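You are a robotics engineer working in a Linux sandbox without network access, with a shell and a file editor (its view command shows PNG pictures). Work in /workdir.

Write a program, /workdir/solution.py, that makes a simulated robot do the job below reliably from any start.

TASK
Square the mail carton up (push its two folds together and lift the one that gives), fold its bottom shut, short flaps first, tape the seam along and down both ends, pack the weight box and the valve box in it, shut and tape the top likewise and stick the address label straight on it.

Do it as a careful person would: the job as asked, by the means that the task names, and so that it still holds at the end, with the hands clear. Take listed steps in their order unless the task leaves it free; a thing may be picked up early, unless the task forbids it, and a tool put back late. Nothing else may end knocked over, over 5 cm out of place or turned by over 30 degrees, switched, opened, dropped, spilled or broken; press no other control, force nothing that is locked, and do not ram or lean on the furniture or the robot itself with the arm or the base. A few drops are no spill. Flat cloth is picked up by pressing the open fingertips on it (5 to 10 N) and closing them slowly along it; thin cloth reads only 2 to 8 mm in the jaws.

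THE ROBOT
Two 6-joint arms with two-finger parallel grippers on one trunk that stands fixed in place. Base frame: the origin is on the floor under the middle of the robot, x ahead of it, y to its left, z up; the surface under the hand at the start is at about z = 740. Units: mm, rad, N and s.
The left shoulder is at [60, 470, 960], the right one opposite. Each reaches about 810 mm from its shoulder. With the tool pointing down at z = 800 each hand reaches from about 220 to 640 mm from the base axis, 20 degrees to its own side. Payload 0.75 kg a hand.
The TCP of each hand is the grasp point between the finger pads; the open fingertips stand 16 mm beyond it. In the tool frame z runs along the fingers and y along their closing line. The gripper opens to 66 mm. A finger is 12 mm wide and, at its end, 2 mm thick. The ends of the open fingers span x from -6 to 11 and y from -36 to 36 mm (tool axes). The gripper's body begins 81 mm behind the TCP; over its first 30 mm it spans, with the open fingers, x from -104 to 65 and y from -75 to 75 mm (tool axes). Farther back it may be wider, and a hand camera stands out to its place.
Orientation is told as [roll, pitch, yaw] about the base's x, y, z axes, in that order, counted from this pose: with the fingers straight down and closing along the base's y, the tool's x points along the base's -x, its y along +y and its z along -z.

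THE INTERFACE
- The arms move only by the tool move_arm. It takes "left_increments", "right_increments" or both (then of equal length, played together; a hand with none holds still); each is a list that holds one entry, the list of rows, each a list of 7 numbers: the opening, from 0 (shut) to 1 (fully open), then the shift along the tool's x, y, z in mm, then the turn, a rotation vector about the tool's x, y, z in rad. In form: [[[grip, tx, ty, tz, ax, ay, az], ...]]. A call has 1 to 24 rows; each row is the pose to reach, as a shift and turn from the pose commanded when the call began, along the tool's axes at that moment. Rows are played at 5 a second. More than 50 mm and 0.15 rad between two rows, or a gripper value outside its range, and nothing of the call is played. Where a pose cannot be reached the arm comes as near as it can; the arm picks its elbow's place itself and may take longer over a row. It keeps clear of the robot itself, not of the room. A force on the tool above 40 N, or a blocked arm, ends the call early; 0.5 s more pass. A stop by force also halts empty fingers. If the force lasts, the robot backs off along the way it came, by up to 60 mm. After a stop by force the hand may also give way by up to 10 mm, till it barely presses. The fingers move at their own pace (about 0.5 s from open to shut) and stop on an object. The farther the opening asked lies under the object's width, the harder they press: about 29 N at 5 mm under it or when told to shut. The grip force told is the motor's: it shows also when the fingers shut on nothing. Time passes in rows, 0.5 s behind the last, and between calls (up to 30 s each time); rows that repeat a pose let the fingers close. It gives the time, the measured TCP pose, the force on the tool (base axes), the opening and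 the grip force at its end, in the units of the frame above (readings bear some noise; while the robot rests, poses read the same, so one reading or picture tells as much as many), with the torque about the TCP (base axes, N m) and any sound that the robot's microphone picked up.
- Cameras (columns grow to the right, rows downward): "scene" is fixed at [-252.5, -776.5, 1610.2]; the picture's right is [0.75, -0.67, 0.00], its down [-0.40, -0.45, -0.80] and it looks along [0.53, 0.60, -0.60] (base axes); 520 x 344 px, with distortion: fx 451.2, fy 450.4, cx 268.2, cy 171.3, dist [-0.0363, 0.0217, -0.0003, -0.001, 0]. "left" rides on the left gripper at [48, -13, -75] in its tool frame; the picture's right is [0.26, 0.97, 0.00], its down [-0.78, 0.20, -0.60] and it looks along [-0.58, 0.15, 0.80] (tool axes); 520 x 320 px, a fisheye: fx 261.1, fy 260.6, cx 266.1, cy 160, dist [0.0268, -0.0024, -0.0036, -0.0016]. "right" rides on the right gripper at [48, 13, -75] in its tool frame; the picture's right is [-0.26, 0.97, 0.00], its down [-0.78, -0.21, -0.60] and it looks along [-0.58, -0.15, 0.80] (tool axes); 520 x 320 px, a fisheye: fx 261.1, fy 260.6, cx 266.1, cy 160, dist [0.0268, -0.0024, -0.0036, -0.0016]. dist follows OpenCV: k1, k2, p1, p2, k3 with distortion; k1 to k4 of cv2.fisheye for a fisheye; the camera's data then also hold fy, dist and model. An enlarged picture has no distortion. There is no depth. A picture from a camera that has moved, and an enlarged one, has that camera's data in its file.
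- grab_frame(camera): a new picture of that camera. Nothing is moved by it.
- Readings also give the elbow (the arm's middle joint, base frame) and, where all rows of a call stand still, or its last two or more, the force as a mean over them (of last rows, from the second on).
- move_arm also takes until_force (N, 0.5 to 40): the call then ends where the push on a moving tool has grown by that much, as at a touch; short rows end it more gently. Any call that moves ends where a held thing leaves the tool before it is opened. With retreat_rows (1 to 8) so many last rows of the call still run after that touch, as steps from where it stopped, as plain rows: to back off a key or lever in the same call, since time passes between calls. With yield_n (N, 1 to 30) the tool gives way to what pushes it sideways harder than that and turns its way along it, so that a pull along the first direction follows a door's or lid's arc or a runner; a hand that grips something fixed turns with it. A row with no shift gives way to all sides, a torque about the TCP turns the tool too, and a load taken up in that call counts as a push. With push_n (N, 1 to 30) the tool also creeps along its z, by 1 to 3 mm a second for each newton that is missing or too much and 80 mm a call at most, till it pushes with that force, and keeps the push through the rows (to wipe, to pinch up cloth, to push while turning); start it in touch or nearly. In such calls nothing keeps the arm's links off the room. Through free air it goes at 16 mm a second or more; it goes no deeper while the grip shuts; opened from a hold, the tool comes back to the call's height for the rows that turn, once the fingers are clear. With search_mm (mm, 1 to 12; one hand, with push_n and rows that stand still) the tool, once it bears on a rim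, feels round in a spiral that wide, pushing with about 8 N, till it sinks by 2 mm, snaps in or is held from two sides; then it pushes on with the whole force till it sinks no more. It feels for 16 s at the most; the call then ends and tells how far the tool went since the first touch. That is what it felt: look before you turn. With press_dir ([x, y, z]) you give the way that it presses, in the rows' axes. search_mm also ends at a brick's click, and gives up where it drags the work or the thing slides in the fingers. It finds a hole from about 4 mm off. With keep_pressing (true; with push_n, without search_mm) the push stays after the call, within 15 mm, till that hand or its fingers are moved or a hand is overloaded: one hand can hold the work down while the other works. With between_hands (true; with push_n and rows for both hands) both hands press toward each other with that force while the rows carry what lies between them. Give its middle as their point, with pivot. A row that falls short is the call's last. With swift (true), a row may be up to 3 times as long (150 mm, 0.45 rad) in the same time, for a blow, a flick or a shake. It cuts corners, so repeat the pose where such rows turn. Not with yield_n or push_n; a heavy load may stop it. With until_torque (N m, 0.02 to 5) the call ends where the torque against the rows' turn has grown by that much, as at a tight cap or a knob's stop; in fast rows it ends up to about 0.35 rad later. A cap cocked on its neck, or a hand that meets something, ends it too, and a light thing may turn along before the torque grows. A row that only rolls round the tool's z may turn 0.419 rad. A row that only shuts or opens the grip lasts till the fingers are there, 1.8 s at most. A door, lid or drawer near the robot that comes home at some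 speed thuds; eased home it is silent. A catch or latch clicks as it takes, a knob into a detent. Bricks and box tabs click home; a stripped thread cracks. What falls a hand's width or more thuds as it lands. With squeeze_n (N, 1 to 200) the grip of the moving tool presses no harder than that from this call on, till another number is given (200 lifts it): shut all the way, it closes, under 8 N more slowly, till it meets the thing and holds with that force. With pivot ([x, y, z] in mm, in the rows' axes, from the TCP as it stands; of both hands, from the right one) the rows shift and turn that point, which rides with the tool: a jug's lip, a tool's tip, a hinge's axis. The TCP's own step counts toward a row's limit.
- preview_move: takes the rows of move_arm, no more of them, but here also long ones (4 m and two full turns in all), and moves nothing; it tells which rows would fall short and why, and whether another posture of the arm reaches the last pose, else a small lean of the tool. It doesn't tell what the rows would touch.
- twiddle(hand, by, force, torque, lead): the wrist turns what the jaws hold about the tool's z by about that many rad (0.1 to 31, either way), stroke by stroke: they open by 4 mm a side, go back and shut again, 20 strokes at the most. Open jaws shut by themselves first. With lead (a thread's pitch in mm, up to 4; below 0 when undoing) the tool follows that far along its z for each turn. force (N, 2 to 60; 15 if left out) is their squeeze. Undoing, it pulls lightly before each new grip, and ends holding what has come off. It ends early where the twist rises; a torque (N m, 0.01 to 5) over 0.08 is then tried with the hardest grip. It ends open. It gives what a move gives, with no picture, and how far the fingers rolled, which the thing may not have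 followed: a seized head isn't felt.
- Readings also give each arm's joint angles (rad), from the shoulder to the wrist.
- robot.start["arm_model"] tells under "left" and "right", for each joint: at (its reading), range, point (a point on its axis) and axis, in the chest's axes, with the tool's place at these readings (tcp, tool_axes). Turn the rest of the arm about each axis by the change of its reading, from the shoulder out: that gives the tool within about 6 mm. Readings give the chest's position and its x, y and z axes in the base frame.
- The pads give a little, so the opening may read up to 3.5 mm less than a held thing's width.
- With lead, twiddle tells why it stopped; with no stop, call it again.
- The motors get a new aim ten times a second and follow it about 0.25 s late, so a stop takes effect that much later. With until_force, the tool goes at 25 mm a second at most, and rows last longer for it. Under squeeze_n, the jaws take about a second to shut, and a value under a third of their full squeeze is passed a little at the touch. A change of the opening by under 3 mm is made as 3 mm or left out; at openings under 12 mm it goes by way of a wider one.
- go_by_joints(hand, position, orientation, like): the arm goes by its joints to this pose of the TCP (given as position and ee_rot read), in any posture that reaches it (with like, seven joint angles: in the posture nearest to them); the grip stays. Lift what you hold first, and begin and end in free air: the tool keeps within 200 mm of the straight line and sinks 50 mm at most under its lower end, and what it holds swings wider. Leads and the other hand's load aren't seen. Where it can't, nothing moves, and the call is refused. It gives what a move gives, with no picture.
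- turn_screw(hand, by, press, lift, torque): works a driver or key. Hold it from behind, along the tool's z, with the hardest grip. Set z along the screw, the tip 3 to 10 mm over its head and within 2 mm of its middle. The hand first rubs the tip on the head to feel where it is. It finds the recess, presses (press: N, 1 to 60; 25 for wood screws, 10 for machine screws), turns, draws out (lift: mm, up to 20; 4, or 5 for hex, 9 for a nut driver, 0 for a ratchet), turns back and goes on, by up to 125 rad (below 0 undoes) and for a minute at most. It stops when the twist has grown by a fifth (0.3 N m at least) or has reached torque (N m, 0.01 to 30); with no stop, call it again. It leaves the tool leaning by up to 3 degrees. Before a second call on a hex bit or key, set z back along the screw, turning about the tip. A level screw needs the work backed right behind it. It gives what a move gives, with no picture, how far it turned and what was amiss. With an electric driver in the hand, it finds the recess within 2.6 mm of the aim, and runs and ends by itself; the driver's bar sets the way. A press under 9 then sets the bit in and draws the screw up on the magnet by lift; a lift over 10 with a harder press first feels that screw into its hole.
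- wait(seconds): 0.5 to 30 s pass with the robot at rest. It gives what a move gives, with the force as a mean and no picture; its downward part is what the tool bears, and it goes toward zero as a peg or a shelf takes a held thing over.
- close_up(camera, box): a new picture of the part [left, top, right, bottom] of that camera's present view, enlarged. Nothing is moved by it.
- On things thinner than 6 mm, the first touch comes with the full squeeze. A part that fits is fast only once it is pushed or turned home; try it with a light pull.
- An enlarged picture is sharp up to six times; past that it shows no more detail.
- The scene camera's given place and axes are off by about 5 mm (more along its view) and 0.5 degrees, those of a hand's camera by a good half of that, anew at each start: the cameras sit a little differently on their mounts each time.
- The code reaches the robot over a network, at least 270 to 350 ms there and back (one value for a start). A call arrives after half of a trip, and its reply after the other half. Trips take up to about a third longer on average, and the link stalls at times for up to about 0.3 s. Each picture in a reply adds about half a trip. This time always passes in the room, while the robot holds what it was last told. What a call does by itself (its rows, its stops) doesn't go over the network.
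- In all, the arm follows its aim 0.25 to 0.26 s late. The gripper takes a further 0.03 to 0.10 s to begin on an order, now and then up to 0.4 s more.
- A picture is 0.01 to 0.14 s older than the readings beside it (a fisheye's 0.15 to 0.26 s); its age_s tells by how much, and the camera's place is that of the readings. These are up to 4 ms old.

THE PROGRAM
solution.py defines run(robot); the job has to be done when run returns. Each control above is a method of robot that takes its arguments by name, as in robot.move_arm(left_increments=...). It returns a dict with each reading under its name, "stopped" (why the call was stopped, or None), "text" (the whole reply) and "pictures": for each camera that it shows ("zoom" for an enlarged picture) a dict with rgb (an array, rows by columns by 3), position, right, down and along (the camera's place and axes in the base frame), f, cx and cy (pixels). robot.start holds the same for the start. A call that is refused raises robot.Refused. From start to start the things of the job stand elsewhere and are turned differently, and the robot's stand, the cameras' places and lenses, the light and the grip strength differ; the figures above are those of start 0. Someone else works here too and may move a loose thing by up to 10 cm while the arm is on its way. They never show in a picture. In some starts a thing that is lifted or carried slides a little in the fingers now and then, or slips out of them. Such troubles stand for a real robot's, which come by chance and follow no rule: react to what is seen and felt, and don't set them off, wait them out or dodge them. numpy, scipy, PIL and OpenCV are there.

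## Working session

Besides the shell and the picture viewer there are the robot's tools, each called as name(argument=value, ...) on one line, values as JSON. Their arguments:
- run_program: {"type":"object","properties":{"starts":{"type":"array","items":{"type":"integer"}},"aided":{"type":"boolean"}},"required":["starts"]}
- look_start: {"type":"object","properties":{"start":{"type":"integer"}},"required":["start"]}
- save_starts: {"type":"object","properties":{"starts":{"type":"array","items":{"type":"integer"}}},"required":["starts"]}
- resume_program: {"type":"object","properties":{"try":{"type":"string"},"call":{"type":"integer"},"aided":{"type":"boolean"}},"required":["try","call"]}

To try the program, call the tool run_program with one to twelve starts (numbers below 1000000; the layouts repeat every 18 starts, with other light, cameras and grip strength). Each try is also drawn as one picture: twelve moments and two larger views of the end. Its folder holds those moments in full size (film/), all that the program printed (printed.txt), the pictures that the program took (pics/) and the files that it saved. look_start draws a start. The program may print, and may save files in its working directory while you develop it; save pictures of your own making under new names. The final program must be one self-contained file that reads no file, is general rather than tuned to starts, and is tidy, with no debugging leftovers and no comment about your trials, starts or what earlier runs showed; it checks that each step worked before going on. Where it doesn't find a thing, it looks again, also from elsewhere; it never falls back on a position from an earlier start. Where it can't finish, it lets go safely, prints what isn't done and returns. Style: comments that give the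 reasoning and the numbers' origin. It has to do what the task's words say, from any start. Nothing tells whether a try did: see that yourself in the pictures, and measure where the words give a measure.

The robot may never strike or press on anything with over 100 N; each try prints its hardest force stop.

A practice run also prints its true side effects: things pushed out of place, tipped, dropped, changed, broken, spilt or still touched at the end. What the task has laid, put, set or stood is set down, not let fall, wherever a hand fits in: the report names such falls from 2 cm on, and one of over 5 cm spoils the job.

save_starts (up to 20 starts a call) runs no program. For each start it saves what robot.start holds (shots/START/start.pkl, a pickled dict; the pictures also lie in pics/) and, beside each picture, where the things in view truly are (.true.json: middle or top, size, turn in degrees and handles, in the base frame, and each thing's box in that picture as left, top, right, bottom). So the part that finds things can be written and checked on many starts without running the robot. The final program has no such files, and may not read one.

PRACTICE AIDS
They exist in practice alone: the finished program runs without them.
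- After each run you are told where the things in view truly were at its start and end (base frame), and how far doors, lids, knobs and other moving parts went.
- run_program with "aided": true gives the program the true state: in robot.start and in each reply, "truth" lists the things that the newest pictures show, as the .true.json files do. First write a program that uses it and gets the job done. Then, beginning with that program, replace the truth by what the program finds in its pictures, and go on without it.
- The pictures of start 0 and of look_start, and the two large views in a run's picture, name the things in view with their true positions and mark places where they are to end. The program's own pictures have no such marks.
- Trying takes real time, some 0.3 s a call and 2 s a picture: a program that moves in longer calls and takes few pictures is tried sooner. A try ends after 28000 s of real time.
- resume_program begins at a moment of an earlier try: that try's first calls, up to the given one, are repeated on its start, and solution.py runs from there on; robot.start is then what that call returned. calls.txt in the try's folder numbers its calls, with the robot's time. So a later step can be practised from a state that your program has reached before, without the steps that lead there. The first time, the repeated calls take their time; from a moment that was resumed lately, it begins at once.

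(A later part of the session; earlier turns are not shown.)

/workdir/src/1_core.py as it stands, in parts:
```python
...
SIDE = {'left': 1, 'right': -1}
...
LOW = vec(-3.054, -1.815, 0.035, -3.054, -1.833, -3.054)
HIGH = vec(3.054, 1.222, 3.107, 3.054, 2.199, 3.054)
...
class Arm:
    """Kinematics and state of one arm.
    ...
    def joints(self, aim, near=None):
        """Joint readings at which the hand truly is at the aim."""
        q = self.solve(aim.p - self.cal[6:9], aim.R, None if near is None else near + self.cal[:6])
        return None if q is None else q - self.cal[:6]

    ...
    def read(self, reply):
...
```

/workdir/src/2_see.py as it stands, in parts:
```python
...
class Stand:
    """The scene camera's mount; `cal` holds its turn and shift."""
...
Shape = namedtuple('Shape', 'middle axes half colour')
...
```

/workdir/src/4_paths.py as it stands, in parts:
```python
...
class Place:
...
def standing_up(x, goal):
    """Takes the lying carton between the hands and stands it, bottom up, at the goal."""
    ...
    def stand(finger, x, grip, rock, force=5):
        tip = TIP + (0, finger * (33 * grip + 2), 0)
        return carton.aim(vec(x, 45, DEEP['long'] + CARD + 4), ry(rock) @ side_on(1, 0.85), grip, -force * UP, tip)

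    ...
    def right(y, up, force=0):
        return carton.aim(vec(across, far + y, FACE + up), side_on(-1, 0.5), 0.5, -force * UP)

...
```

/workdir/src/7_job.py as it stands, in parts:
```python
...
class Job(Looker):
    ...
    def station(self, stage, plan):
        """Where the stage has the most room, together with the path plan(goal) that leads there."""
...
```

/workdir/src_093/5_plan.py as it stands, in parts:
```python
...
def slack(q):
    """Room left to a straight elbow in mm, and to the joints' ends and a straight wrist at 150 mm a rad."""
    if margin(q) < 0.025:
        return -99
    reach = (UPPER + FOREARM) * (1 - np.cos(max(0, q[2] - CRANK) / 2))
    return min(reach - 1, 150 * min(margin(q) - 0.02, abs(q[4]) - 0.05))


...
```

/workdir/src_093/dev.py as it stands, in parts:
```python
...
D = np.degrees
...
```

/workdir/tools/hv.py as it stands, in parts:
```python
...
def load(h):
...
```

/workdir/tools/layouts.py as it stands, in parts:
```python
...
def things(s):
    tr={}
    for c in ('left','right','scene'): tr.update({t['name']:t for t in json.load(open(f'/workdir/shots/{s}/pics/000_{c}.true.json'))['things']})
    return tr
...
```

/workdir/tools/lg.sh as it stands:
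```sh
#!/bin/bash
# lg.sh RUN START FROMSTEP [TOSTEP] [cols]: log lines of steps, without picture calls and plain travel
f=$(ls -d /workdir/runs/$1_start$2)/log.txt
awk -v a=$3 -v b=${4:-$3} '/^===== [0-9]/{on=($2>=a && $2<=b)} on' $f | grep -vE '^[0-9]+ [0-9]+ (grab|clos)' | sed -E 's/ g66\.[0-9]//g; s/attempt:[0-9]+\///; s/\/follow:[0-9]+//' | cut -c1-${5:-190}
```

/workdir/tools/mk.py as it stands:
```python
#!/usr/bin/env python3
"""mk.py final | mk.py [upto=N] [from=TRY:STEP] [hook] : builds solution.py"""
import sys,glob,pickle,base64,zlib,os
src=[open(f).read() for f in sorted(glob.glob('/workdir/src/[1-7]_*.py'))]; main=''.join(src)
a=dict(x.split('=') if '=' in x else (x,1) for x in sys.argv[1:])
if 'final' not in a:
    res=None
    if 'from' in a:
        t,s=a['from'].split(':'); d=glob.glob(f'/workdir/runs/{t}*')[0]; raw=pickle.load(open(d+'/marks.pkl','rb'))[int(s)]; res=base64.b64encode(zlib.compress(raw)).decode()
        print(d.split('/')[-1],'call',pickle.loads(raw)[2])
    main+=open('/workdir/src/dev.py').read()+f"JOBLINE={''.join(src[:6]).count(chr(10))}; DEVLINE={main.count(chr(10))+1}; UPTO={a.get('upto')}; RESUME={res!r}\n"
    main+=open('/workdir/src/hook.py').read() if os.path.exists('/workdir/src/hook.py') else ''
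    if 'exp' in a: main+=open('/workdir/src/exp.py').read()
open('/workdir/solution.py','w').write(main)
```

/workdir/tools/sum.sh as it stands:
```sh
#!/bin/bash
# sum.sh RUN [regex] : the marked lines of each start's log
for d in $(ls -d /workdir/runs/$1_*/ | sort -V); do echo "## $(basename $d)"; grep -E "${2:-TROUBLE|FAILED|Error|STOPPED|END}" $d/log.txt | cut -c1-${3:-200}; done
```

```bash
cd /workdir; python3 tools/mk.py final; bash tools/sum.sh 097 'TROUBLE|FAILED|Error|STOPPED' 260 | grep -B1 -v '^##' | grep -v '^--'; bash tools/lg.sh 097 117 2 4 170 | head -70
```

```text
## 097_start109
@ TROUBLE the valve box has moved ['pack:137', 'put_inside:159', 'carry:111', 'take_box:66', 'close_in:49', 'glance:-46'] 
## 097_start110
@ TROUBLE the tape did not take all along ['seal:523', 'check:-1605'] 
## 097_start111
428 974 put_inside:163/follow:32 r[295 -11 899] e[0 0 0] F[1 2 2] g18.5 STOPPED stopped in row 10 (right hand): the held thing left the tool; the commanded pose is now th
@ TROUBLE an arm was stopped on its way ['pack:137', 'put_inside:163', 'follow:32', 'move:-1318', 'play:-1363', 'go_on:-1349'] 
## 097_start114
@ TROUBLE the weight box has moved ['pack:137', 'put_inside:159', 'carry:111', 'take_box:66', 'close_in:49', 'glance:-46'] 
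## 097_start117
@ TROUBLE the valve box has moved ['clear_boxes:133', 'carry:111', 'take_box:66', 'close_in:49', 'glance:-46'] 
@ TROUBLE a place is out of reach ['stand_up:338', 'handle:209', 'close_in:45', 'approach:-219', 'check:-1605'] 
@ TROUBLE a place is out of reach ['stand_up:338', 'handle:209', 'close_in:45', 'approach:-219', 'check:-1605'] 
@ TROUBLE a place is out of reach ['stand_up:338', 'handle:209', 'close_in:45', 'approach:-219', 'check:-1605'] 
@ TROUBLE a place is out of reach ['stand_up:338', 'handle:209', 'close_in:45', 'approach:-219', 'check:-1605'] 
@ TROUBLE a place is out of reach ['stand_up:338', 'handle:209', 'close_in:45', 'approach:-219', 'check:-1605'] 
===== FAILED
## 097_start118
@ TROUBLE the valve box has moved ['clear_boxes:133', 'carry:111', 'take_box:66', 'close_in:49', 'glance:-46'] 
===== 2 lay the carton out cpu 11
97 216 drag:286/close_in:45 l[302 -87 888] e[0 1 2] F[-7 16 -2] g39.6 | C[372, -240, 742] y-1 t0 bb0 fb0 ft0 lb0 lt0 lw2 rb-0
98 219 drag:286/close_in:45 l[275 -134 878] e[1 0 3] F[2 -6 2] g39.6
99 224 drag:286/close_in:45 r[271 -342 877] e[0 0 -3] F[1 0 4] g40.0 | C[372, -240, 742] y-1 t0 bb0 bt0 fb0 ft0 lb0 lt0 lw2 rb-0 rt-0
@ look carton [377 -240 -1 2] err [5.4 0.4 0.2] n731 w0.00 s0.3 | C[372, -240, 742] y-1 t0 bb0 bt0 fb0 ft0 lb0 lt0 lw2 rb-0 rt-0
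104 230 drag:286/close_in:48 l[272 -133 779] e[-1 1 -2] F[-6 13 2] g39.6 r[271 -344 783] e[0 -1 -3] F[-1 1 -6] g40.0
105 230 drag:286/close_in:48 l[273 -133 779] e[-1 1 -2] F[-1 3 -4] g39.6 r[272 -343 787] e[1 -1 1] F[0 -1 -7] g40.0
106 232 drag:286/close_in:48 l[274 -137 786] e[1 -3 5] F[-2 4 -4] g39.6 r[271 -341 787] e[0 1 1] F[-4 0 3] g40.0
107 233 drag:286/close_in:48 l[273 -136 784] e[0 -2 3] F[9 -21 -3] g39.6 r[270 -343 786] e[-1 -1 0] F[2 0 3] g40.0
@ look carton [377 -240 -1 2] err [5.5 -0.2 0.1] n663 w0.01 s0.2 | C[372, -240, 742] y-1 t0 bb0 bt0 fb0 ft0 lb0 lt0 lw2 rb-0 rt-0
111 236 drag:288 l[273 -137 784] e[-1 -3 4] F[-8 20 2] g39.6 r[270 -344 786] e[-1 -1 0] F[0 -1 2] g40.0
112 238 drag:288 l[273 -135 764] e[-1 -1 -1] F[-4 7 10] g39.6 r[270 -343 770] e[-1 0 0] F[-2 1 14] g40.0 | C[372, -240, 742] y-1 t0 bb0 bt0 fb-0 ft0 lb0 lt0 lw2 rb-0 rt-0
113 241 drag:288 l[260 -118 764] e[12 6 -1] F[10 -12 4] g39.8 r[296 -329 770] e[-2 -2 0] F[-8 -6 10] g39.4 | C[378, -209, 742] y9 t0 bb0 bt0 fb-0 ft0 lb0 lt0 lw2 rb-0 rt-
114 245 drag:290 l[249 -123 875] e[1 1 0] F[0 2 -6] g39.6 r[297 -329 881] e[-1 -3 1] F[0 0 -5] g40.0 | C[378, -209, 742] y9 t0 bb0 bt0 fb0 ft0 lb0 lt0 lw2 rb-0 rt-0
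115 248 <genexpr>:260/drag:291 l[238 -58 948] e[0 0 1] F[4 -13 0] g65.8
116 252 <genexpr>:260/drag:291 r[197 -341 1019] e[1 -7 0] F[2 0 -5] | C[378, -209, 742] y9 t0 bb0 bt0 fb0 ft0 lb0 lt0 lw2 rb-0
@ look carton [384 -208 9 2] err [6.3 0.7 -0.4] n815 w0.00 s0.3 | C[378, -209, 742] y9 t0 bb0 bt0 fb0 ft0 lb0 lt0 lw2 rb-0
120 265 drag:286/close_in:45 l[299 -116 877] e[0 -1 3] F[-8 20 -2] g39.6
121 268 drag:286/close_in:45 r[331 -324 883] e[0 -2 4] F[1 0 2] g40.0 | C[378, -209, 742] y9 t0 bb0 bt0 fb0 ft0 lb0 lt0 lw2 rb-0 rt-0
@ look carton [384 -207 8 2] err [5.7 2. -0.6] n675 w0.00 s0.3 | C[378, -209, 742] y9 t0 bb0 bt0 fb0 ft0 lb0 lt0 lw2 rb-0 rt-0
126 274 drag:286/close_in:48 l[300 -116 780] e[1 0 0] F[-10 17 2] g39.6 r[330 -321 784] e[-1 0 -1] F[0 0 3] g40.0
@ look carton [384 -207 8 2] err [5.8 2.4 -0.8] n616 w0.00 s0.2 | C[378, -209, 742] y9 t0 bb0 bt0 fb0 ft0 lb0 lt0 lw2 rb-0 rt-0
130 277 drag:288 l[299 -113 777] e[-1 1 -4] F[9 -20 -4] g39.6 r[329 -319 785] e[-1 0 -1] F[6 2 -5] g40.0
131 279 drag:288 l[300 -112 764] e[0 1 -2] F[6 -16 15] g39.6 r[328 -320 770] e[-2 0 0] F[-4 0 14] g39.8
132 282 drag:288 l[273 -102 764] e[5 3 -1] F[9 -16 3] g39.6 r[295 -312 770] e[2 0 0] F[9 2 2] g40.0 | C[350, -202, 742] y7 t0 bb0 bt0 fb0 ft0 lb0 lt0 lw2 rb-0 rt-0
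133 285 drag:290 l[268 -104 872] e[0 1 -3] F[0 2 -6] g39.6 r[292 -313 878] e[-1 -1 -2] F[0 0 -5] g40.0
134 288 <genexpr>:260/drag:291 l[218 -61 936] e[1 1 -2] F[3 -13 0] g65.6
135 291 <genexpr>:260/drag:291 r[169 -344 1006] e[-1 -2 -3] F[3 1 -4] | C[350, -202, 742] y7 t0 bb0 bt0 fb0 ft0 lb0 lt0 lw2 rb-0
@ look carton [356 -202 7 2] err [5.7 0.1 -0.3] n768 w0.00 s0.3 | C[350, -202, 742] y7 t0 bb0 bt0 fb0 ft0 lb0 lt0 lw2 rb-0
===== 3 square the carton up cpu 35
139 295 square_up:307/close_in:45 l[338 -57 883] e[-1 -1 0] F[-7 13 -1] g40.0
140 299 square_up:307/close_in:45 r[389 -483 893] e[-2 2 0] F[-7 2 0] | C[350, -202, 742] y7 t0 bb0 bt0 fb0 ft0 lb0 lt0 lw2 rb-0 rt-0
@ look carton [355 -202 7 2] err [5.3 0.2 -0.3] n692 w0.00 s0.4 | C[350, -202, 742] y7 t0 bb0 bt0 fb0 ft0 lb0 lt0 lw2 rb-0 rt-0
145 305 square_up:307/close_in:48 l[338 -56 772] e[0 0 -1] F[-7 13 1] g40.0
@ look carton [355 -202 7 2] err [4.8 0.1 -0.3] n506 w0.04 s0.5 | C[350, -202, 742] y7 t0 bb0 bt0 fb0 ft0 lb0 lt0 lw2 rb-0 rt-0
149 308 square_up:307 l[338 -57 771] e[0 -1 -2] F[4 -7 0] g40.0 r[389 -483 782] e[-1 1 -1] F[4 0 0]
150 311 square_up:307 l[344 -88 757] e[3 1 4] F[-6 18 8] g40.0 | C[351, -216, 742] y7 t0 bb0 bt0 fb0 ft0 lb0 lt0 lw2 rb-0 rt-0
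151 312 square_up:312 r[390 -479 774] e[0 2 -1] F[1 -2 3]
152 313 square_up:313 r[389 -481 774] e[-1 0 -1] F[6 -1 -5]
153 315 square_up:313 r[391 -483 776] e[1 -1 1] F[-1 1 -6]
154 316 square_up:313 r[389 -482 776] e[-1 0 1] F[7 -2 -5]
155 317 square_up:313 r[391 -482 776] e[1 0 1] F[-6 0 3]
156 319 square_up:314 r[386 -456 778] e[-2 13 3] F[4 -7 10]
157 322 square_up:312 r[390 -479 774] e[0 3 1] F[2 -2 3] | C[351, -217, 742] y7 t0 bb0 bt0 fb0 ft0 lb0 lt0 lw2 rb-0 rt-0
158 323 square_up:313 r[388 -480 772] e[-2 2 -1] F[-2 1 3]
159 324 square_up:313 r[392 -484 773] e[2 -3 0] F[-1 1 -5]
160 325 square_up:313 r[388 -482 773] e[-1 -1 0] F[5 -2 -5]
161 326 square_up:313 r[390 -481 773] e[0 1 0] F[-8 0 2]
162 329 square_up:314 r[388 -474 773] e[0 -6 0] F[4 -26 4] | C[351, -215, 742] y7 t0 bb0 bt0 fb0 ft0 lb0 lt0 lw2 rb-0 rt-0
163 332 square_up:319 l[344 -82 757] e[3 6 1] F[3 0 4] g40.0 r[387 -446 858] e[1 0 4] F[1 -15 3] | C[351, -212, 742] y7 t0 bb0 bt0 fb0 ft0 lb0 lt0 lw33 rb-0 rt-0
164 336 square_up:319 l[347 -83 757] e[5 6 -1] F[5 -2 -1] g40.0 r[380 -389 916] e[1 0 6] F[0 -7 2] | C[353, -217, 744] y6 t1 bb0 bt0 fb0 ft0 lb0 lt0 lw62 rb-0 rt-0
165 339 square_up:319 l[347 -90 757] e[5 3 0] F[0 4 5] g40.0 r[372 -315 938] e[2 2 9] F[-10 -4 11] g65.6 | K[354 -224 832] y6 t2 bb0 bt0 fb0 ft0 lb0 lt0 lw93 rb-0 rt-0
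166 341 square_up:326 r[371 -302 937] e[3 -1 13] F[-10 -5 18] g65.6 | K[353 -218 832] y6 t2 bb0 bt0 fb0 ft0 lb0 lt0 lw97 rb-0 rt-0
167 343 square_up:327 l[334 -42 846] e[-2 0 -2] F[-1 1 -6] g40.0 | K[353 -216 828] y6 t0 bb0 bt0 fb-0 lb0 lt-0 lw96 rb-0 rt-0
168 348 square_up:328/rest:40 l[336 425 1041] e[-2 0 -6] F[9 -2 2] | K[354 -216 828] y7 t0 bb0 bt0 fb-0 ft0 lb0 lt-0 lw96 rb-0 rt-0
169 351 square_up:329 r[358 -206 892] e[1 -4 3] F[-7 -9 6] | C[343, -233, 743] y1 t2 bb0 bt-3 fb2 ft0 lb0 lt7 lw135 rb-0 rt-0
170 376 wait: square_up:331 | C[343, -233, 743] y1 t2 bb0 bt-4 fb2 ft0 lb0 lt7 lw135 rb-0 rt-0
171 400 wait: square_up:331 | C[343, -233, 743] y1 t2 bb0 bt-4 fb2 ft0 lb0 lt7 lw135 rb-0 rt0
172 404 square_up:332 r[368 -316 938] e[-2 -1 2] F[5 3 2] g65.8 | K[340 -227 830] y-2 t2 bb0 bt-1 fb1 ft2 lb0 lt1 lw93 rb-0 rt0
173 407 square_up:332 r[374 -368 1009] e[-2 -2 0] F[1 0 -5] | K[337 -228 829] y-2 t0 bb0 bt-1 fb1 ft1 lb0 lt1 lw92 rb-0 rt0
174 411 square_up:333 l[239 -45 978] e[0 4 -3] F[-4 10 -3]
175 414 square_up:333 r[214 -292 1034] e[0 -3 -2] F[4 5 2] | K[337 -228 829] y-2 t0 bb0 bt-1 fb1 lb0 lt1 lw92 rb-0 rt0
@ look carton [344 -231 -2 92] err [6.9 1.3 0.3] n557 w0.00 s0.5 | K[337 -228 829] y-2 t0 bb0 bt-1 fb1 lb0 lt1 lw92 rb-0 rt0
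===== 4 stand it on end cpu 36
179 437 handle:209/close_in:45 l[409 -21 1041] e[-2 0 -5] F[6 -10 -1] g59.0
180 438 go_b: handle:209/close_in:45 | K[337 -228 829] y-2 t0 bb0 bt-1 fb1 ft1 lb0 lt1 lw92 rb-0 rt0
181 442 handle:209/close_in:45 l[339 -63 939] e[-2 -1 -4] F[-5 7 4] g59.0 | K[337 -228 829] y-2 t0 bb0 bt-1 fb1 ft1 lb0 lt1 lw92 rb-0
@ TROUBLE a place is out of reach ['stand_up:338', 'handle:209', 'close_in:45', 'approach:-219', 'check:-1605'] 
182 443 recover:682/back_out:647 r[214 -295 1043] e[0 -2 -2] F[2 0 -5]
183 444 recover:682/back_out:647 l[338 -55 936] e[-2 -2 -7] F[5 -8 -5] g59.0
```

```bash
cd /workdir; awk '/moving the carton/,/def fold\(/' src/7_job.py; awk '/^def side_on/,/^def on_flap/' src/4_paths.py
```

```text
    # ------------------------------------------------------------------------ moving the carton

    def work(self, stage, x):
        """The paths that a stage of the job takes with the carton at x."""
        carton = Place(x, UPRIGHT if 'top' in stage else BOTTOM_UP)
        paths = [turning(x, x, (int('top' in stage),) * 2)]
        if 'short' in stage:
            paths += [folding_short(carton)] + [spreading(carton)] * ('top' in stage)
        if 'seal' in stage:
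            paths += [taping(carton), folding_long(carton, -30 if 'top' in stage else -3)]
        return paths

    def landing(self, goal, height):
        """The carton's pose once it stands at the goal; if it was turned, its upper flaps are yet unfolded."""
        return np.r_[goal, 0, self.x['carton'][4:] if height == self.height else np.zeros(3)]

    def station(self, stage, plan):
        """Where the stage has the most room, together with the path plan(goal) that leads there."""
        obstacles, height = self.obstacles('carton', 'tape gun'), UPRIGHT if 'top' in stage else BOTTOM_UP

        def room(goal, floor):
            ends, path = np.array([Place(goal, 0).at(0, y, 0) for y in (-LONG, LONG)]), plan(goal)
            value = on_plan(self.table, ends).min() - 10
            if value > floor:
                value = min(value, self.judge(self.work(stage, goal) + [only(path, 'turn', 'off')], obstacles, floor))
            if value > floor:
                value = min(value, self.clearance(swept(path, standing(self.landing(goal, height), height)), obstacles))
            return value

        return best(STATIONS, room, lambda goal: apart(goal, BAND) / 30)

    def handle(self, plan, goal, height):
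        """Moves the carton between both hands along the path plan(x), to stand at the goal."""
        path, end = plan(self.x['carton']), self.landing(goal, height)
        room = self.room_for([path], swept(path, standing(end, height)))
        if room(self.things['tape gun'], -np.inf) < min(6, self.judge([path], None)):
            self.take_gun()
            self.lay_gun(self.gun_place(room))
        path = self.close_in('carton', plan, *SIDE)
        self.follow(path, 'near', 'press', step=5)
        for leg, step in (('lift', 8), ('turn', 16), ('down', 6)):
            spare = np.linalg.norm(self.left.p - self.right.p) - np.linalg.norm(self.left.aim.p - self.right.aim.p)
            check(-10 < spare < 19, 'the carton is not between the hands')
            self.follow(path, leg, step=step)
        self.trail = {}
        self.height = height
        self.place('carton', end)
        self.follow(path, 'off', step=10)

    def within_reach(self):
        """Looks at the standing carton and, if the wrists cannot square up to it, slides it round."""
        x, upright = self.look('carton', *SIDE), int(self.height == UPRIGHT)
        plan = partial(turning, turned=(upright, upright))

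        def room(skew, floor=-np.inf):
            return self.judge([plan(x, HANDY, skew=skew)], None, floor)

        skew, free = best(np.arange(-8, 9) * 0.1, room, lambda skew: 20 * abs(skew), ample=10)
        if room(0) < min(3, free - 3):
            plan = partial(plan, skew=skew)
            goal = self.station('top' if upright else 'bottom', partial(plan, x))[0]
            self.handle(partial(plan, goal=goal), goal, self.height)
            x = self.look('carton', *SIDE)
        return x

    def bring(self, stage):
        """Looks at the carton and, if the stage is short of room there, shifts it to a better place."""
        x = self.within_reach()
        room = self.judge(self.work(stage, x), self.obstacles('carton', 'tape gun'))
        if room < 10:
            turned = (int(self.height == UPRIGHT),) * 2
            goal, better = self.station(stage, lambda goal: turning(x, goal, turned))
            if better > room + 4:
                self.handle(lambda x: turning(x, goal, turned), goal, self.height)
                x = self.look('carton', *SIDE)
        return Place(x, self.height)

    def squaring_room(self, x, shift, lean, obstacles, floor):
        """The room to square the carton up at x and to take it between the hands afterwards."""
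        after = vec(*Place(x, 0).at(0, -shift, 0)[:2], x[2], np.pi / 2)
        paths = [squaring(x, shift, lean), only(standing_up(after, after), 'above', 'near', 'lift')]
        room = min(self.clearance(cloud(solid(lying(pose), x[2])), obstacles) for pose in (x, after))
        return min(room, self.judge(paths, obstacles, floor)) if room > floor else room

    def lay_out(self):
        """The flat carton slips under the fingertips that drag it, so that may take a few strokes."""
        if self.tries:
            self.look('carton', *SIDE)
        if self.x['carton'][3] < 0.7:     # else it is too far open to be pressed flat
            check(any(self.drag(self.x['carton']) for _ in range(3)), 'the carton did not slide along')

    def drag(self, x):
        """Drags the carton at x, if need be, and tells whether both hands then have room at its folds."""
        fixed, bulk = self.obstacles('carton', 'tape gun'), self.things['tape gun']

        def room(option, floor, obstacles=fixed):
            goal, shift, lean, near = option
            ends = np.array([Place(goal, 0).at(0, y, 0) for y in (140, -310)])
            value = min(on_plan(self.table, ends).min() - 30, self.squaring_room(goal, shift, lean, obstacles, floor))
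            if goal is not x and value > floor:
                passing = self.clearance(cloud(solid(flat((x + goal) / 2), (x + goal)[2] / 2)), obstacles)
                value = min(value, passing + 6, self.judge([dragging(x, goal, near)], obstacles, floor - 10) + 10)
            if obstacles is fixed and value > max(floor, 10):     # the gun can be set aside, at a price
                value = min(value, max(10, room(option, 10, bulk)))
            return value

        goals = [vec(*p, x[3]) for p in product(range(350, 460, 25), range(-200, 0, 22), np.arange(-1, 4) * 0.12)]
        options = [*product([x], (20, 60, 100), (0.3, 0.4), [0]), *product(goals, (20, 60), (0.3, 0.4), (0, 70, 105))]
        option, free = best(options, room, lambda o: (o[0] is not x) * 5 + o[3] / 100 + 20 * o[2] + apart(o[0], x) / 60)
        goal, shift, lean, near = option
        if room(option, 0, bulk) < min(8, free - 2):
            self.take_gun()
            self.lay_gun(self.gun_place(lambda bulk, floor: room(option, floor, bulk)))
        if goal is x:
            return True
        path = self.close_in('carton', lambda x: dragging(x, goal, near), *SIDE)
        self.trail = {}
        self.follow(path, 'near', 'press', 'drag', step=8, twist=0.03)
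        self.place('carton', goal)
        self.follow(path, 'off')
        return self.squaring_room(self.look('carton', *SIDE), shift, lean, self.obstacles('carton'), 0) > 3

    def span_error(self, angle):
        """How much farther apart the fingertips are than the folds of a carton opened by that angle."""
        tips = [self.arms[name].point(FOLD_TIPS[name]) for name in SIDE]
        return np.linalg.norm(tips[0] - tips[1]) - np.hypot(237 + 167 * np.cos(angle), 167 * np.sin(angle))

    def square_up(self):
        if self.tries:
            self.lay_out()
        x, obstacles = self.x['carton'], self.obstacles('carton')
        if x[3] > 1.48:
            return
        option = best(product(range(0, 121, 20), (0.3, 0.4, 0.5)),
                      lambda o, floor: self.squaring_room(x, *o, obstacles, floor),
                      lambda o: abs(o[0] - 20) / 40 + 20 * o[1])[0]
        self.follow(self.close_in('carton', lambda x: squaring(x, *option), *SIDE), 'near', 'back up', step=4)
        x = self.x['carton']
        # The fold is only 7 mm high. Where the right fingertip passes over it, it tries again lower.
        for lower in np.arange(0, 7, 2) + (0, -2, 1, -3, 2)[self.tries]:
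            path = squaring(x, *option, lower)
            self.follow(path, 'low', step=5)
            self.settle('right', within=1)
            self.follow(path, 'press', step=4)
            if self.span_error(x[3]) > -8:
                break
        for leg, angle in (('lift', 30), ('half', 60), ('open', 90)):
            try:
                self.follow(path, leg, step=7)
            except Trouble:       # the left arm's own friction can add up to a stop, so the leg's end is tried again
                self.move({name: aims[-1] for name, aims in path[leg].items()}, step=4)
            check(abs(self.span_error(max(np.radians(angle), x[3]))) < 8 + angle / 9, 'the fold did not give')
        check(self.right.p[2] > self.right.aim.p[2] + 3, 'the fingertip has slipped off the fold')
        self.trail = {}
        self.place('carton', (*Place(x, 0).at(0, -option[0], 0)[:2], x[2], np.pi / 2))
        self.follow(path, 'pin', step=3)
        self.follow(path, 'leave')
        self.rest('left')
        self.follow(path, 'over', step=10)
        for _ in range(2):        # the creases creep: held this long, they spring back by 44 degrees
            self.wait(24)
        self.follow(path, 'back', 'off', step=10)
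        check(self.look('carton', *SIDE)[3] > 1.45, 'the carton did not stay square')

    def stand_up(self):
        x = self.look('carton', *SIDE) if self.tries else self.x['carton']
        goal = self.station('bottom short', partial(standing_up, x))[0]
        self.handle(lambda x: standing_up(x, goal), goal, BOTTOM_UP)

    def turn_over(self):
        x = self.within_reach()
        goal, room = self.station('top short and seal', lambda goal: turning(x, goal, (0, 1)))
        if room < 10:
            goal = self.station('top short', lambda goal: turning(x, goal, (0, 1)))[0]
        self.handle(lambda x: turning(x, goal, (0, 1)), goal, UPRIGHT)

    # ------------------------------------------------------------------------ the flaps

    def fold(self, path, what):
def side_on(side, lean):
    """Fingers down and closing along x, the hand leaning out along y, its housing turned in."""
    return rx(-side * lean) @ rz(-side * np.pi / 2) @ DOWN


def both(aim, *rows, **options):
    """A leg in which each hand does the same on its own side."""
    return {name: [aim(side, *row, **options) for row in rows] for name, side in SIDE.items()}


def dragging(x, goal, near):
    """Slides the flat carton to the goal under both hands' fingertips, `near` mm off its middle."""
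    def at(t, up=0, force=0):
        carton = Place(x[:3] + (goal[:3] - x[:3]) * t, TABLE)
        # The flat carton is 10 mm thick under the left hand and 15 under the right one.
        return both(lambda side: carton.aim(vec(-near, side * 100, 12.5 - 2.5 * side + up), side_on(side, 0.26),
                                            0.6, -force * UP), ())

    gaping = 2 * WIDE * np.sin(x[3])
    return {'above': at(0, 104 + gaping), 'near': at(0, 10 + gaping), 'press': chained(at(0), at(0, force=9)),
            'drag': chained(*[at(t, force=9) for t in (0.25, 0.5, 0.75, 1)]),
            'off': chained(at(1), at(1, 104 + gaping))}


FOLD_TIPS = {'left': vec(-6, 0, 16), 'right': vec(2, -33, 16)}     # fingertip edges in the folds


def squaring(x, shift, lean, lower=0):
    """Opens the flat carton and overbends it, so that it springs back to square.

    The card's hinges lie at its inner faces, so each fold ends in a notch. A fingertip sits in
    each, the right one at first `lower` than the notch is thought to be, and they press with
    about 15 N, and less as it opens. The right fold is the one that gives: it is lifted along its
    arc round the front wall, which the left hand lets slide by `shift`, away from the feeder.
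    """
    c = Place(x, TABLE)
    fold, start = 116 - shift, np.degrees(x[3]) * (x[3] > 0.12)

    def left(y, z, lean):
        return c.aim(vec(0, y, z + 12 * np.sin(lean)), side_on(1, lean), 0.6, tip=FOLD_TIPS['left'])

    def notch(angle, press, fold=fold, up=0, force=0):
        a, radius = np.radians(angle), 168 - press
        z = max(10, 3 + radius * np.sin(a)) - lower if angle == start else 6 + radius * np.sin(a)
        return c.aim(vec(0, fold - 237.5 - radius * np.cos(a), z + up), rx(0.3) @ DOWN, 1, vec(0, force, 0),
                     FOLD_TIPS['right'])

    def opening(*angles):
        leg = {'left': [], 'right': []}
        for angle in np.maximum(angles, start):
            y = 116 - shift * np.clip((angle - max(start, 20)) / 70, 0, 1)
            part = np.interp(angle, (8, 30, 60, 90), (1, 0.83, 0.42, 0.17))
            slant = np.interp(angle, (20, 90), (lean, 0.85))      # keeps the housing off the rising wall
            z = np.interp(angle - start, (16, 40), (-4, 1.5))     # on the table only until the fold has given
            press = np.interp(angle, (20, 40, 90), (0, 6, 10)) * (angle > start)
            leg['left'].append(left(y - 12 * part, z, slant))
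            leg['right'].append(notch(angle, press, y - 6 * part, force=18 * part))
        return leg

    slant = np.interp(start, (20, 90), (lean, 0.85))
    # The left arm goes first: pushing at full stretch, its joints' friction would read as an overload.
    return {'above': {'left': [left(136, 126, slant)], 'right': [notch(start, 0, 94, 118)]},
            'near': {'left': [left(136, 16, slant)], 'right': [notch(start, 0, 94, 8)]},
            'back up': {'left': [left(130, -3, slant)] + opening(0)['left']},
            'low': {'right': [notch(start, 0, 94, 6), notch(start, 0, 97)]},
            'press': {'right': [notch(start, 0, 110)] + opening(0)['right']},
            'lift': opening(8, 16, 23, 30),
            'half': opening(40, 50, 60),
            'open': opening(70, 80, 90),
            'pin': {'right': [notch(95, 14, fold + 2)]},
            'leave': {'left': [left(fold + 40, 5, 0.85), left(fold + 50, 92, 0.7)]},
            'over': {'right': [notch(a, np.interp(a, (105, 134), (12, 4))) for a in (100, 106, 113, 120, 127, 134)]},
            'back': {'right': [notch(a, 3) for a in (130, 120, 110, 100, 90)]},
            'off': {'right': [notch(90, -12, fold - 8), notch(90, -70, fold - 50)]}}


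def clamp(p, R, gap, rolls, force=0, tilt=0, skew=0):
    """Both hands' fingertips flat on the end walls of a carton with axes R, in line with p.

    Fingertips slip on card unless they lie flat, or tilt by 0.3 at most towards their camera.
    Hands that are turned against the carton by `skew` touch it with one fingertip each.
    """
    leg, gap = {}, gap + 33 * abs(np.sin(skew))
    for (name, side), roll in zip(SIDE.items(), rolls):
        hand_axes = rz(skew) @ R @ ry(roll - np.pi / 2) @ rx(side * np.pi / 2) @ ry(-tilt)
        tip = TIP + (6 * min(1, 8 * tilt), 0, 0)
        leg[name] = [Aim(p + R[:, 1] * side * (END + gap) - hand_axes @ tip, hand_axes, 0.9, -side * force * R[:, 1])]
    return leg


def chained(*legs):
    return {name: [aim for leg in legs for aim in leg[name]] for name in legs[0]}


CLAMP = 8         # N; 7 N on flat fingertips lift the empty carton


def clamped(at, lift, steps, above):
    """Legs of a move with the carton between the hands; at(t, up, gap, force) runs from t 0 to 1."""
    return {'above': at(0, above, 26, 0),
            'near': at(0, 0, 14, 0),
            'press': chained(at(0, 0, 0, 0), at(0, 0, 0, CLAMP)),
            'lift': at(0, lift(0), 0, CLAMP),
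            'turn': chained(*[at(t, lift(t), 0, CLAMP) for t in np.arange(1, steps + 1) / steps]),
            'down': at(1, 0, 0, CLAMP),
            'off': chained(at(1, 0, 0, 0), at(1, 0, 12, 0), at(1, 60, 30, 0))}


def swept(path, body):
    """The points that the carton passes through between the hands, if it ends as `body`."""
    def frame(left, right):
        y, z = unit(right.push), right.R[:, 1]
        return (left.p + right.p) / 2, np.array([np.cross(y, z), y, z])

    frames = list(map(frame, *chained(path['turn'], path['down']).values()))
    points = (cloud(body) - frames[-1][0]) @ frames[-1][1].T
    return np.vstack([origin + points @ axes for origin, axes in frames])


def standing_up(x, goal):
    """Takes the lying carton between the hands and stands it, bottom up, at the goal."""
    start, end = lying_middle(x)[0], vec(goal[0], goal[1], BOTTOM_UP)

    def at(t, up, gap, force):
        R = rz(x[2] + (goal[2] - x[2]) * t) @ ry((t - 1) * np.pi / 2)
        return clamp(start + (end - start) * t + up * UP + R @ (24, 0, 8), R, gap, (-np.pi / 2,) * 2, force)

    return clamped(at, lambda t: 30 + 25 * np.sin(np.pi * t), 12, 90)


def turning(x, goal, turned, skew=0):
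    """Takes the standing carton to the goal; `turned` is how it stands at first and at last.

    That is 0 for bottom up and 1 for upright; in between its open flaps swing past the robot and
    the wrists roll from housing up to housing down. They hold 30 mm from the middle and tilt up
    at the end, which keeps the housings off the table. Their first `skew` fades on the way.
    """
    hold, over = 30, turned[1] - turned[0]
    # The right wrist bends as far as 0.52; the squeeze aligns a carton that is turned a little more.
    x = x[:3] - (0, 0, np.clip(x[2] - 0.52, 0, 0.14))
    roll = np.pi - np.interp(min(x[2], goal[2]), (0.33, 0.44), (0.47, 0.3))     # short of the left wrist's end

    def at(t, up, gap, force):
        a = np.pi * (turned[0] + over * t)
        pose = x[:3] + (goal[:3] - x[:3]) * t
        z = max((RIM - 1 - hold) * np.cos(a), -(FACE + hold) * np.cos(a)) + (WIDE + CARD) * np.sin(a)
        return clamp(vec(pose[0] + 35 * np.sin(a), pose[1], TABLE + z + up), rz(pose[2]) @ ry(a), gap,
                     (roll, np.pi), force, np.interp(a, (np.pi / 2, np.pi), (0, 0.27)), skew * (1 - t))

    return clamped(at, lambda t: over * (25 + 30 * np.sin(np.pi * t) ** 2), 2 + 18 * over, 50)


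def on_flap(kind, angle, radius, off, force):
```

```bash
cd /workdir; cat src/5_plan.py; sed -n 1,60p src/7_job.py; awk '/^def lying_middle/,/^def solid/' src/3_things.py; grep -nE "^(LONG|WIDE|END|FACE|RIM|CARD|BOTTOM_UP|UPRIGHT)" src/3_things.py
```

```text
# ---------------------------------------------------------------------------- the planning

REST = {'left': vec(-0.18, -0.28, 1.9, 0, 1.52, -0.18), 'right': vec(-0.32, -0.25, 1.87, 0, 1.52, -0.32)}
Load = namedtuple('Load', 'name points taken')     # its points in the tool frame, and the aim it was taken at
AMPLE = 20        # mm of room beyond which one plan is as good as another


def slack(q):
    """Room left to a straight elbow in mm, and to the joints' ends and a straight wrist at 150 mm a rad."""
    if margin(q) < 0.025:
        return -99
    reach = (UPPER + FOREARM) * (1 - np.cos(max(0, q[2] - CRANK) / 2))
    return min(reach - 1, 150 * min(margin(q) - 0.02, abs(q[4]) - 0.05))


def sampled(aims):
    yield aims[0]
    for a, b in zip(aims, aims[1:]):
        w = turn_of(a.R.T @ b.R)
        n = 1 + int(max(np.linalg.norm(b.p - a.p) / 22, np.linalg.norm(w) / 0.2))
        for t in np.arange(1, n + 1) / n:
            yield Aim(a.p + (b.p - a.p) * t, a.R @ turn(w * t), b.grip)


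def bent_over(way):
    """The way with its passages through a straight wrist made by that joint alone; else a load may be refused."""
    points = way[:1]
    for a, b in zip(way, way[1:]):
        if a[4] * b[4] < 0:
            middle = a + (b - a) * a[4] / (a - b)[4]
            points += [np.r_[middle[:4], 0.25 * np.sign(q[4]), middle[5]] for q in (a, b)]
        points.append(b)
    return points


def aims_of(path, name):
    return [aim for leg in path.values() for aim in leg.get(name, [])]


def best(options, room, cost=lambda option: 0, floor=-np.inf, ample=AMPLE):
    """The option with the most room for its cost, and that room.

    room(option, floor) counts up to `ample`, and may give up once it is under the floor.
    """
    options = sorted(options, key=cost)
    check(options, 'there is no free place')
    top, choice = floor - cost(options[0]), options[0]
    for option in options:
        if top >= ample - cost(option):
            break
        value = min(ample, room(option, top + cost(option))) - cost(option)
        if value > top:
            top, choice = value, option
    return choice, top + cost(choice)


class Planner(Rig):
    """Knows what stands on the table and keeps the hands clear of it."""

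    def __init__(self, robot):
        super().__init__(robot)
        self.things = {}                                   # name: shape
        self.loads = {}                                    # hand: what it holds
        self.table = np.zeros(PLAN.shape[:2])              # how far inside the table's edge a cell is
        self.tall = np.full(PLAN.shape[:2], 999.0)         # how far from the leaflet's easel

    def obstacles(self, *but, other=None):
        """The things but those named; with `other`, also the hand that is not that one."""
        hands = [moved(hand(a.name, round(a.grip, 1))[0], a.p, a.R) for a in self.arms.values()
                 if other not in (None, a.name)]
        return joined(PLATFORM, *hands, *[body for name, body in self.things.items() if name not in but])

    def clearance(self, points, obstacles):
        height = points[:, 2] - TABLE       # the easel is 265 mm tall and leans back by half its height
        easel = np.maximum(on_plan(self.tall, points - np.outer(height, (0.5, 0, 0))), height - 265).min()
        return min(easel, distance(points, obstacles))

    def rehearse(self, name, aims, obstacles=None, load=None, floor=-np.inf):
        """The least room that a hand has along its aims, and the joints it should begin with."""
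        arm, poses = self.arms[name], list(sampled(aims))

        def reach(q, floor):
            room = slack(q)
            for pose in poses[1:]:
                if room <= max(floor, -99):
                    break
                before, q = q, arm.joints(pose, q)
                room = min(room, slack(q) if q is not None and np.abs(q - before).max() < 1.5 else -99)
            return min(room, AMPLE)

        first = arm.joints(poses[0])
        if first is None:
            return -99, None
        flipped = arm.joints(poses[0], first * (1, 1, 1, 1, -1, 1) - np.pi * np.sign(first) * (0, 0, 0, 1, 0, 1))
        first, room = best((first, flipped), lambda q, top: reach(q, max(top, floor)))
        for pose in poses if obstacles else ():
            if room <= floor:
                break
            points = hand(name, round(pose.grip, 1))[1]
            if load is not None and pose.grip == 0:
                points = np.vstack([points, load])
            room = min(room, self.clearance(pose.p + points @ pose.R.T, obstacles))
        return room, first

    def judge(self, paths, obstacles, floor=-np.inf, load=None):
        """The least room on any of the paths; it looks at reach first, which is quicker."""
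        room = AMPLE
        for against, path, name in product((None, obstacles), paths, SIDE):
            aims = aims_of(path, name)
            if aims and room > floor:
                room = min(room, self.rehearse(name, aims, against, load, floor)[0])
        return room

    def travel(self, name, goal, grip=None):
        """Swings a hand to an aim or to joint readings by the shortest way that is clear."""
        arm = self.arms[name]
        if isinstance(goal, Aim):
            goal, grip = arm.joints(goal), goal.grip
        check(margin(goal) > 0.02, 'a place is out of reach')
        grip = arm.grip if grip is None else grip
        obstacles = self.obstacles(other=name)
        points = hand(name, round(max(grip, arm.grip), 1))[1]
        if name in self.loads:
            points = np.vstack([points, self.loads[name].points])

        def room(q):
            p, R = arm.pose(q)
            placed = p + points @ R.T
            return min(self.clearance(placed, obstacles), placed[:, 2].min() - TABLE, 2 * AMPLE)

        def raised(q):
            p, R = arm.pose(q)
            home = unit((arm.shoulder - p) * (1, 1, 0))
            ups = [arm.joints(Aim(p + up * UP + back * home, R), q) for up, back in ((70, 0), (60, 70), (170, 70))]
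            return [[]] + [[up] for up in ups if margin(up) > 0.1 and np.abs(up - q).max() < 1.2]

        ends = room(arm.q), room(goal)

        def score(way, floor):
            value = AMPLE
            for a, b in zip(way, way[1:]):
                n = 2 + int(np.abs((b - a) * (3, 3, 3, 1, 1, 1)).max() / 0.2)
                for q in np.linspace(a, b, n)[1:]:
                    # The room asked for grows with the distance from either end, which may be tight.
                    wanted = min(2 * AMPLE, *[e + 40 * np.abs(q - end).max() for e, end in zip(ends, (arm.q, goal))])
                    value = min(value, AMPLE + room(q) - wanted)
                    if value <= floor:
                        return value
            return value

        ways = [bent_over([arm.q, *a, *via, *b, goal])
                for a, via, b in product(raised(arm.q), ([], [REST[name]]), raised(goal))]
        self.swing(name, best(ways, score, lambda way: np.abs(np.diff(way, axis=0)).max(1).sum())[0][1:], grip)

    def approach(self, path, *names):
        """Brings the hands to their first aims of a path, in wrist postures that last through it."""
        for name in names or SIDE:
            aims = aims_of(path, name)
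            if aims:
                room, q = self.rehearse(name, aims)
                check(room > -6, 'a place is out of reach')
                self.travel(name, q, aims[0].grip)



# ---------------------------------------------------------------------------- the job

# Only along a narrow band does the left arm reach the flaps and the right one the far end wall.
BAND = vec(405, -205, np.radians(27))
HANDY = vec(400, -207, np.radians(22))        # where both wrists have the most play with the carton between them
STATIONS = [vec(x, y, np.radians(yaw)) for x, y, yaw in product(range(370, 451, 10), range(-235, -140, 7),
                                                                range(16, 35, 3))]
LABEL_PLACES = (-42, 42)      # the middles of the two flaps, across the carton
TRIES = 5         # of each step
SQUEEZE = 14      # N on a box, which is light card


def apart(a, b):
    return np.linalg.norm(a[:2] - b[:2]) + 200 * abs(a[2] - b[2])


def only(path, *legs):
    return {leg: path[leg] for leg in legs}


class Job(Looker):
    def __init__(self, robot):
        super().__init__(robot)
        self.home = None          # where the tape gun was first taken from
        self.packed = []
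        self.passes = {BOTTOM_UP: 0, UPRIGHT: 0}      # of the tape gun, over each seam
        self.skew = 0             # how far the left hand is turned on the label

    def follow(self, path, *legs, **options):
        for leg in legs:
            self.move(path[leg], **options)

    def arrived(self, within, what, *names):
        for name in names or SIDE:
            check(np.linalg.norm(self.arms[name].p - self.arms[name].aim.p) < within, what)

    def rest(self, *names):
        for name in names or SIDE:
            self.travel(name, REST[name], 0 if name in self.loads else 1)

    def close_in(self, name, plan, *hands):
        """Takes hands to the 'near' leg of the path plan(x), and gives that path as seen from there."""
        path = plan(self.x[name])
        self.approach(path)
        self.glance(name, *hands)
        self.follow(path, 'near')
        self.settle(*hands)
        path = plan(self.glance(name, *hands))
        self.mark(*hands)
        return path

    def let_go(self, name):
        del self.loads[name]
        self.arms[name].tip = TIP

    def lies_free(self, body, *but):
        """The room round a thing put down as `body`; it may not reach over the table's edge."""
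        points = cloud(body)
        return min(self.clearance(points, self.obstacles(*but)), on_plan(self.table, points).min() + AMPLE)
def lying_middle(x):
    """Middle and axes of the carton as it lies on its front wall, bottom towards the robot.

    x holds the pose of the front wall and the angle by which the carton is open.
    """
    R = rz(x[2]) @ ry(-np.pi / 2)
    return vec(x[0], x[1], TABLE) + R @ vec(CARD + WIDE * np.sin(x[3]), -WIDE * np.cos(x[3]), 0), R


def lying(x):
    return shape(carton_blocks(x[3] - np.pi / 2), *lying_middle(x), 'card')


def flat(x):
    return lying((*x[:3], 0.035))        # the folds keep it 2 degrees open


def standing(x, height):
    """The carton on end; x goes on with its shear and the folds of its upper flaps."""
    lower = (np.pi / 2,) * 3 if height == UPRIGHT else (0, 0, 0)
    return shape(carton_blocks(x[3], x[4:7], lower), vec(x[0], x[1], height), rz(x[2]), 'card')


def solid(body, yaw):
5:CARD = 3.5                    # thickness of the card
6:WIDE, LONG = 85, 120          # half the carton between its creases, across and along the seam
9:FACE = DEEP['long'] + CARD / 2        # from its middle to a shut face
10:END = LONG + CARD                     # ... to the outside of an end wall
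11:RIM = DEEP['long'] + FLAP             # ... and to the edge of an open flap
12:BOTTOM_UP, UPRIGHT = TABLE + RIM - 1, TABLE + FACE     # heights of its middle
```

```bash
cd /workdir; cat > tools/st.py <<'E'
import sys,pickle,glob
import numpy as np,cv2
exec(''.join(open(f).read() for f in sorted(glob.glob('/workdir/src/[1-7]_*.py'))))
np.set_printoptions(precision=1,suppress=True,linewidth=200); D=np.degrees
def restore(run,step):
    skip,(d,arms,cal),n=pickle.loads(pickle.load(open(f'/workdir/runs/{run}/marks.pkl','rb'))[step])
    job=Job.__new__(Job); job.__dict__.update(d); job.arms={h:Arm(h) for h in SIDE}; job.left,job.right=job.arms.values(); job.stand=Stand(); job.stand.cal=cal
    job.things={k:Shape(*v) for k,v in job.things.items()}
    for h,a in job.arms.items(): a.__dict__.update(arms[h])
    return job
if __name__=='__main__':
    job=restore('097_start117',4); x=job.x['carton']; print(x[:2],D(x[2:]),D(job.right.cal[:6]),D(LOW),D(HIGH))
    goal=job.station('bottom short',partial(standing_up,x)); print(goal); P=standing_up(x,goal[0])
    for leg in P:
        for h in SIDE: 
            q=job.arms[h].joints(P[leg][h][-1]); print(leg,h,P[leg][h][-1].p,None if q is None else (D(q),slack(q)))
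E
python3 tools/st.py
```

```text
[ 343.9 -230.7] [-1.7 92.2] [ 0.1  0.6 -0.3 -0.6 -3.3  4.4] [-175. -104.    2. -175. -105. -175.] [175.  70. 178. 175. 126. 175.]
(array([ 380. , -200. ,    0.3]), np.float64(10.766200543549322))
above left [340.9 -61.7 942.4] (array([-49.3,  37.5,  98.7,  49.6, -58.3, -34.6]), np.float64(82.19317139784907))
above right [ 331.2 -392.6  942.4] (array([ -24.8,   22.1,  132.7,   69.6,  102.8, -161.2]), np.float64(33.01046057343176))
near left [340.5 -73.7 852.4] (array([-50.3,  51.7,  92.8,  45.2, -63.3, -27. ]), np.float64(45.02624604491988))
near right [ 331.5 -380.6  852.4] (array([ -22.7,   40.4,  129.5, -109.9,  -90.2,    4.8]), np.float64(35.81363044608042))
press left [340.1 -87.7 852.4] (array([-51.4,  52.9,  89.8,  44.7, -61.5, -28. ]), np.float64(41.89640674870784))
press right [ 331.9 -366.6  852.4] (array([ -20.1,   40.2,  130.5, -107.4,  -89.5,    4.2]), np.float64(37.559346072778986))
lift left [340.1 -87.7 882.4] (array([-51.4,  48.4,  91.5,  45.8, -59.6, -30.3]), np.float64(53.61179847370975))
lift right [ 331.9 -366.6  882.4] (array([ -20.1,   33.8,  132.5, -107.1,  -90.9,    8.3]), np.float64(34.05874513964056))
turn left [364.6 -59.3 914. ] (array([ -53.6,   39.2,  103.3,   22.9,  -54.5, -106.7]), np.float64(77.57161519598061))
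turn right [ 441.5 -327.5  914. ] (array([ -6.8,  42.2,  96.5,  73.2, 107.9, -55.6]), np.float64(44.29898961945785))
down left [364.6 -59.3 884. ] (array([ -53.6,   43.8,  102.1,   22. ,  -57.6, -105. ]), np.float64(65.58558289423571))
down right [ 441.5 -327.5  884. ] (array([ -6.8,  46.5,  95.4,  72.4, 106.9, -58.8]), np.float64(46.868859546411436))
off left [356.3 -30.5 944. ] (array([ -52.1,   31.5,  110.9,   24.7,  -54.8, -107.7]), np.float64(97.7360220364467))
off right [ 449.8 -356.3  944. ] (array([-10.3,  39.7,  93.6,  72. , 111.9, -51.1]), np.float64(33.94433459351162))
```

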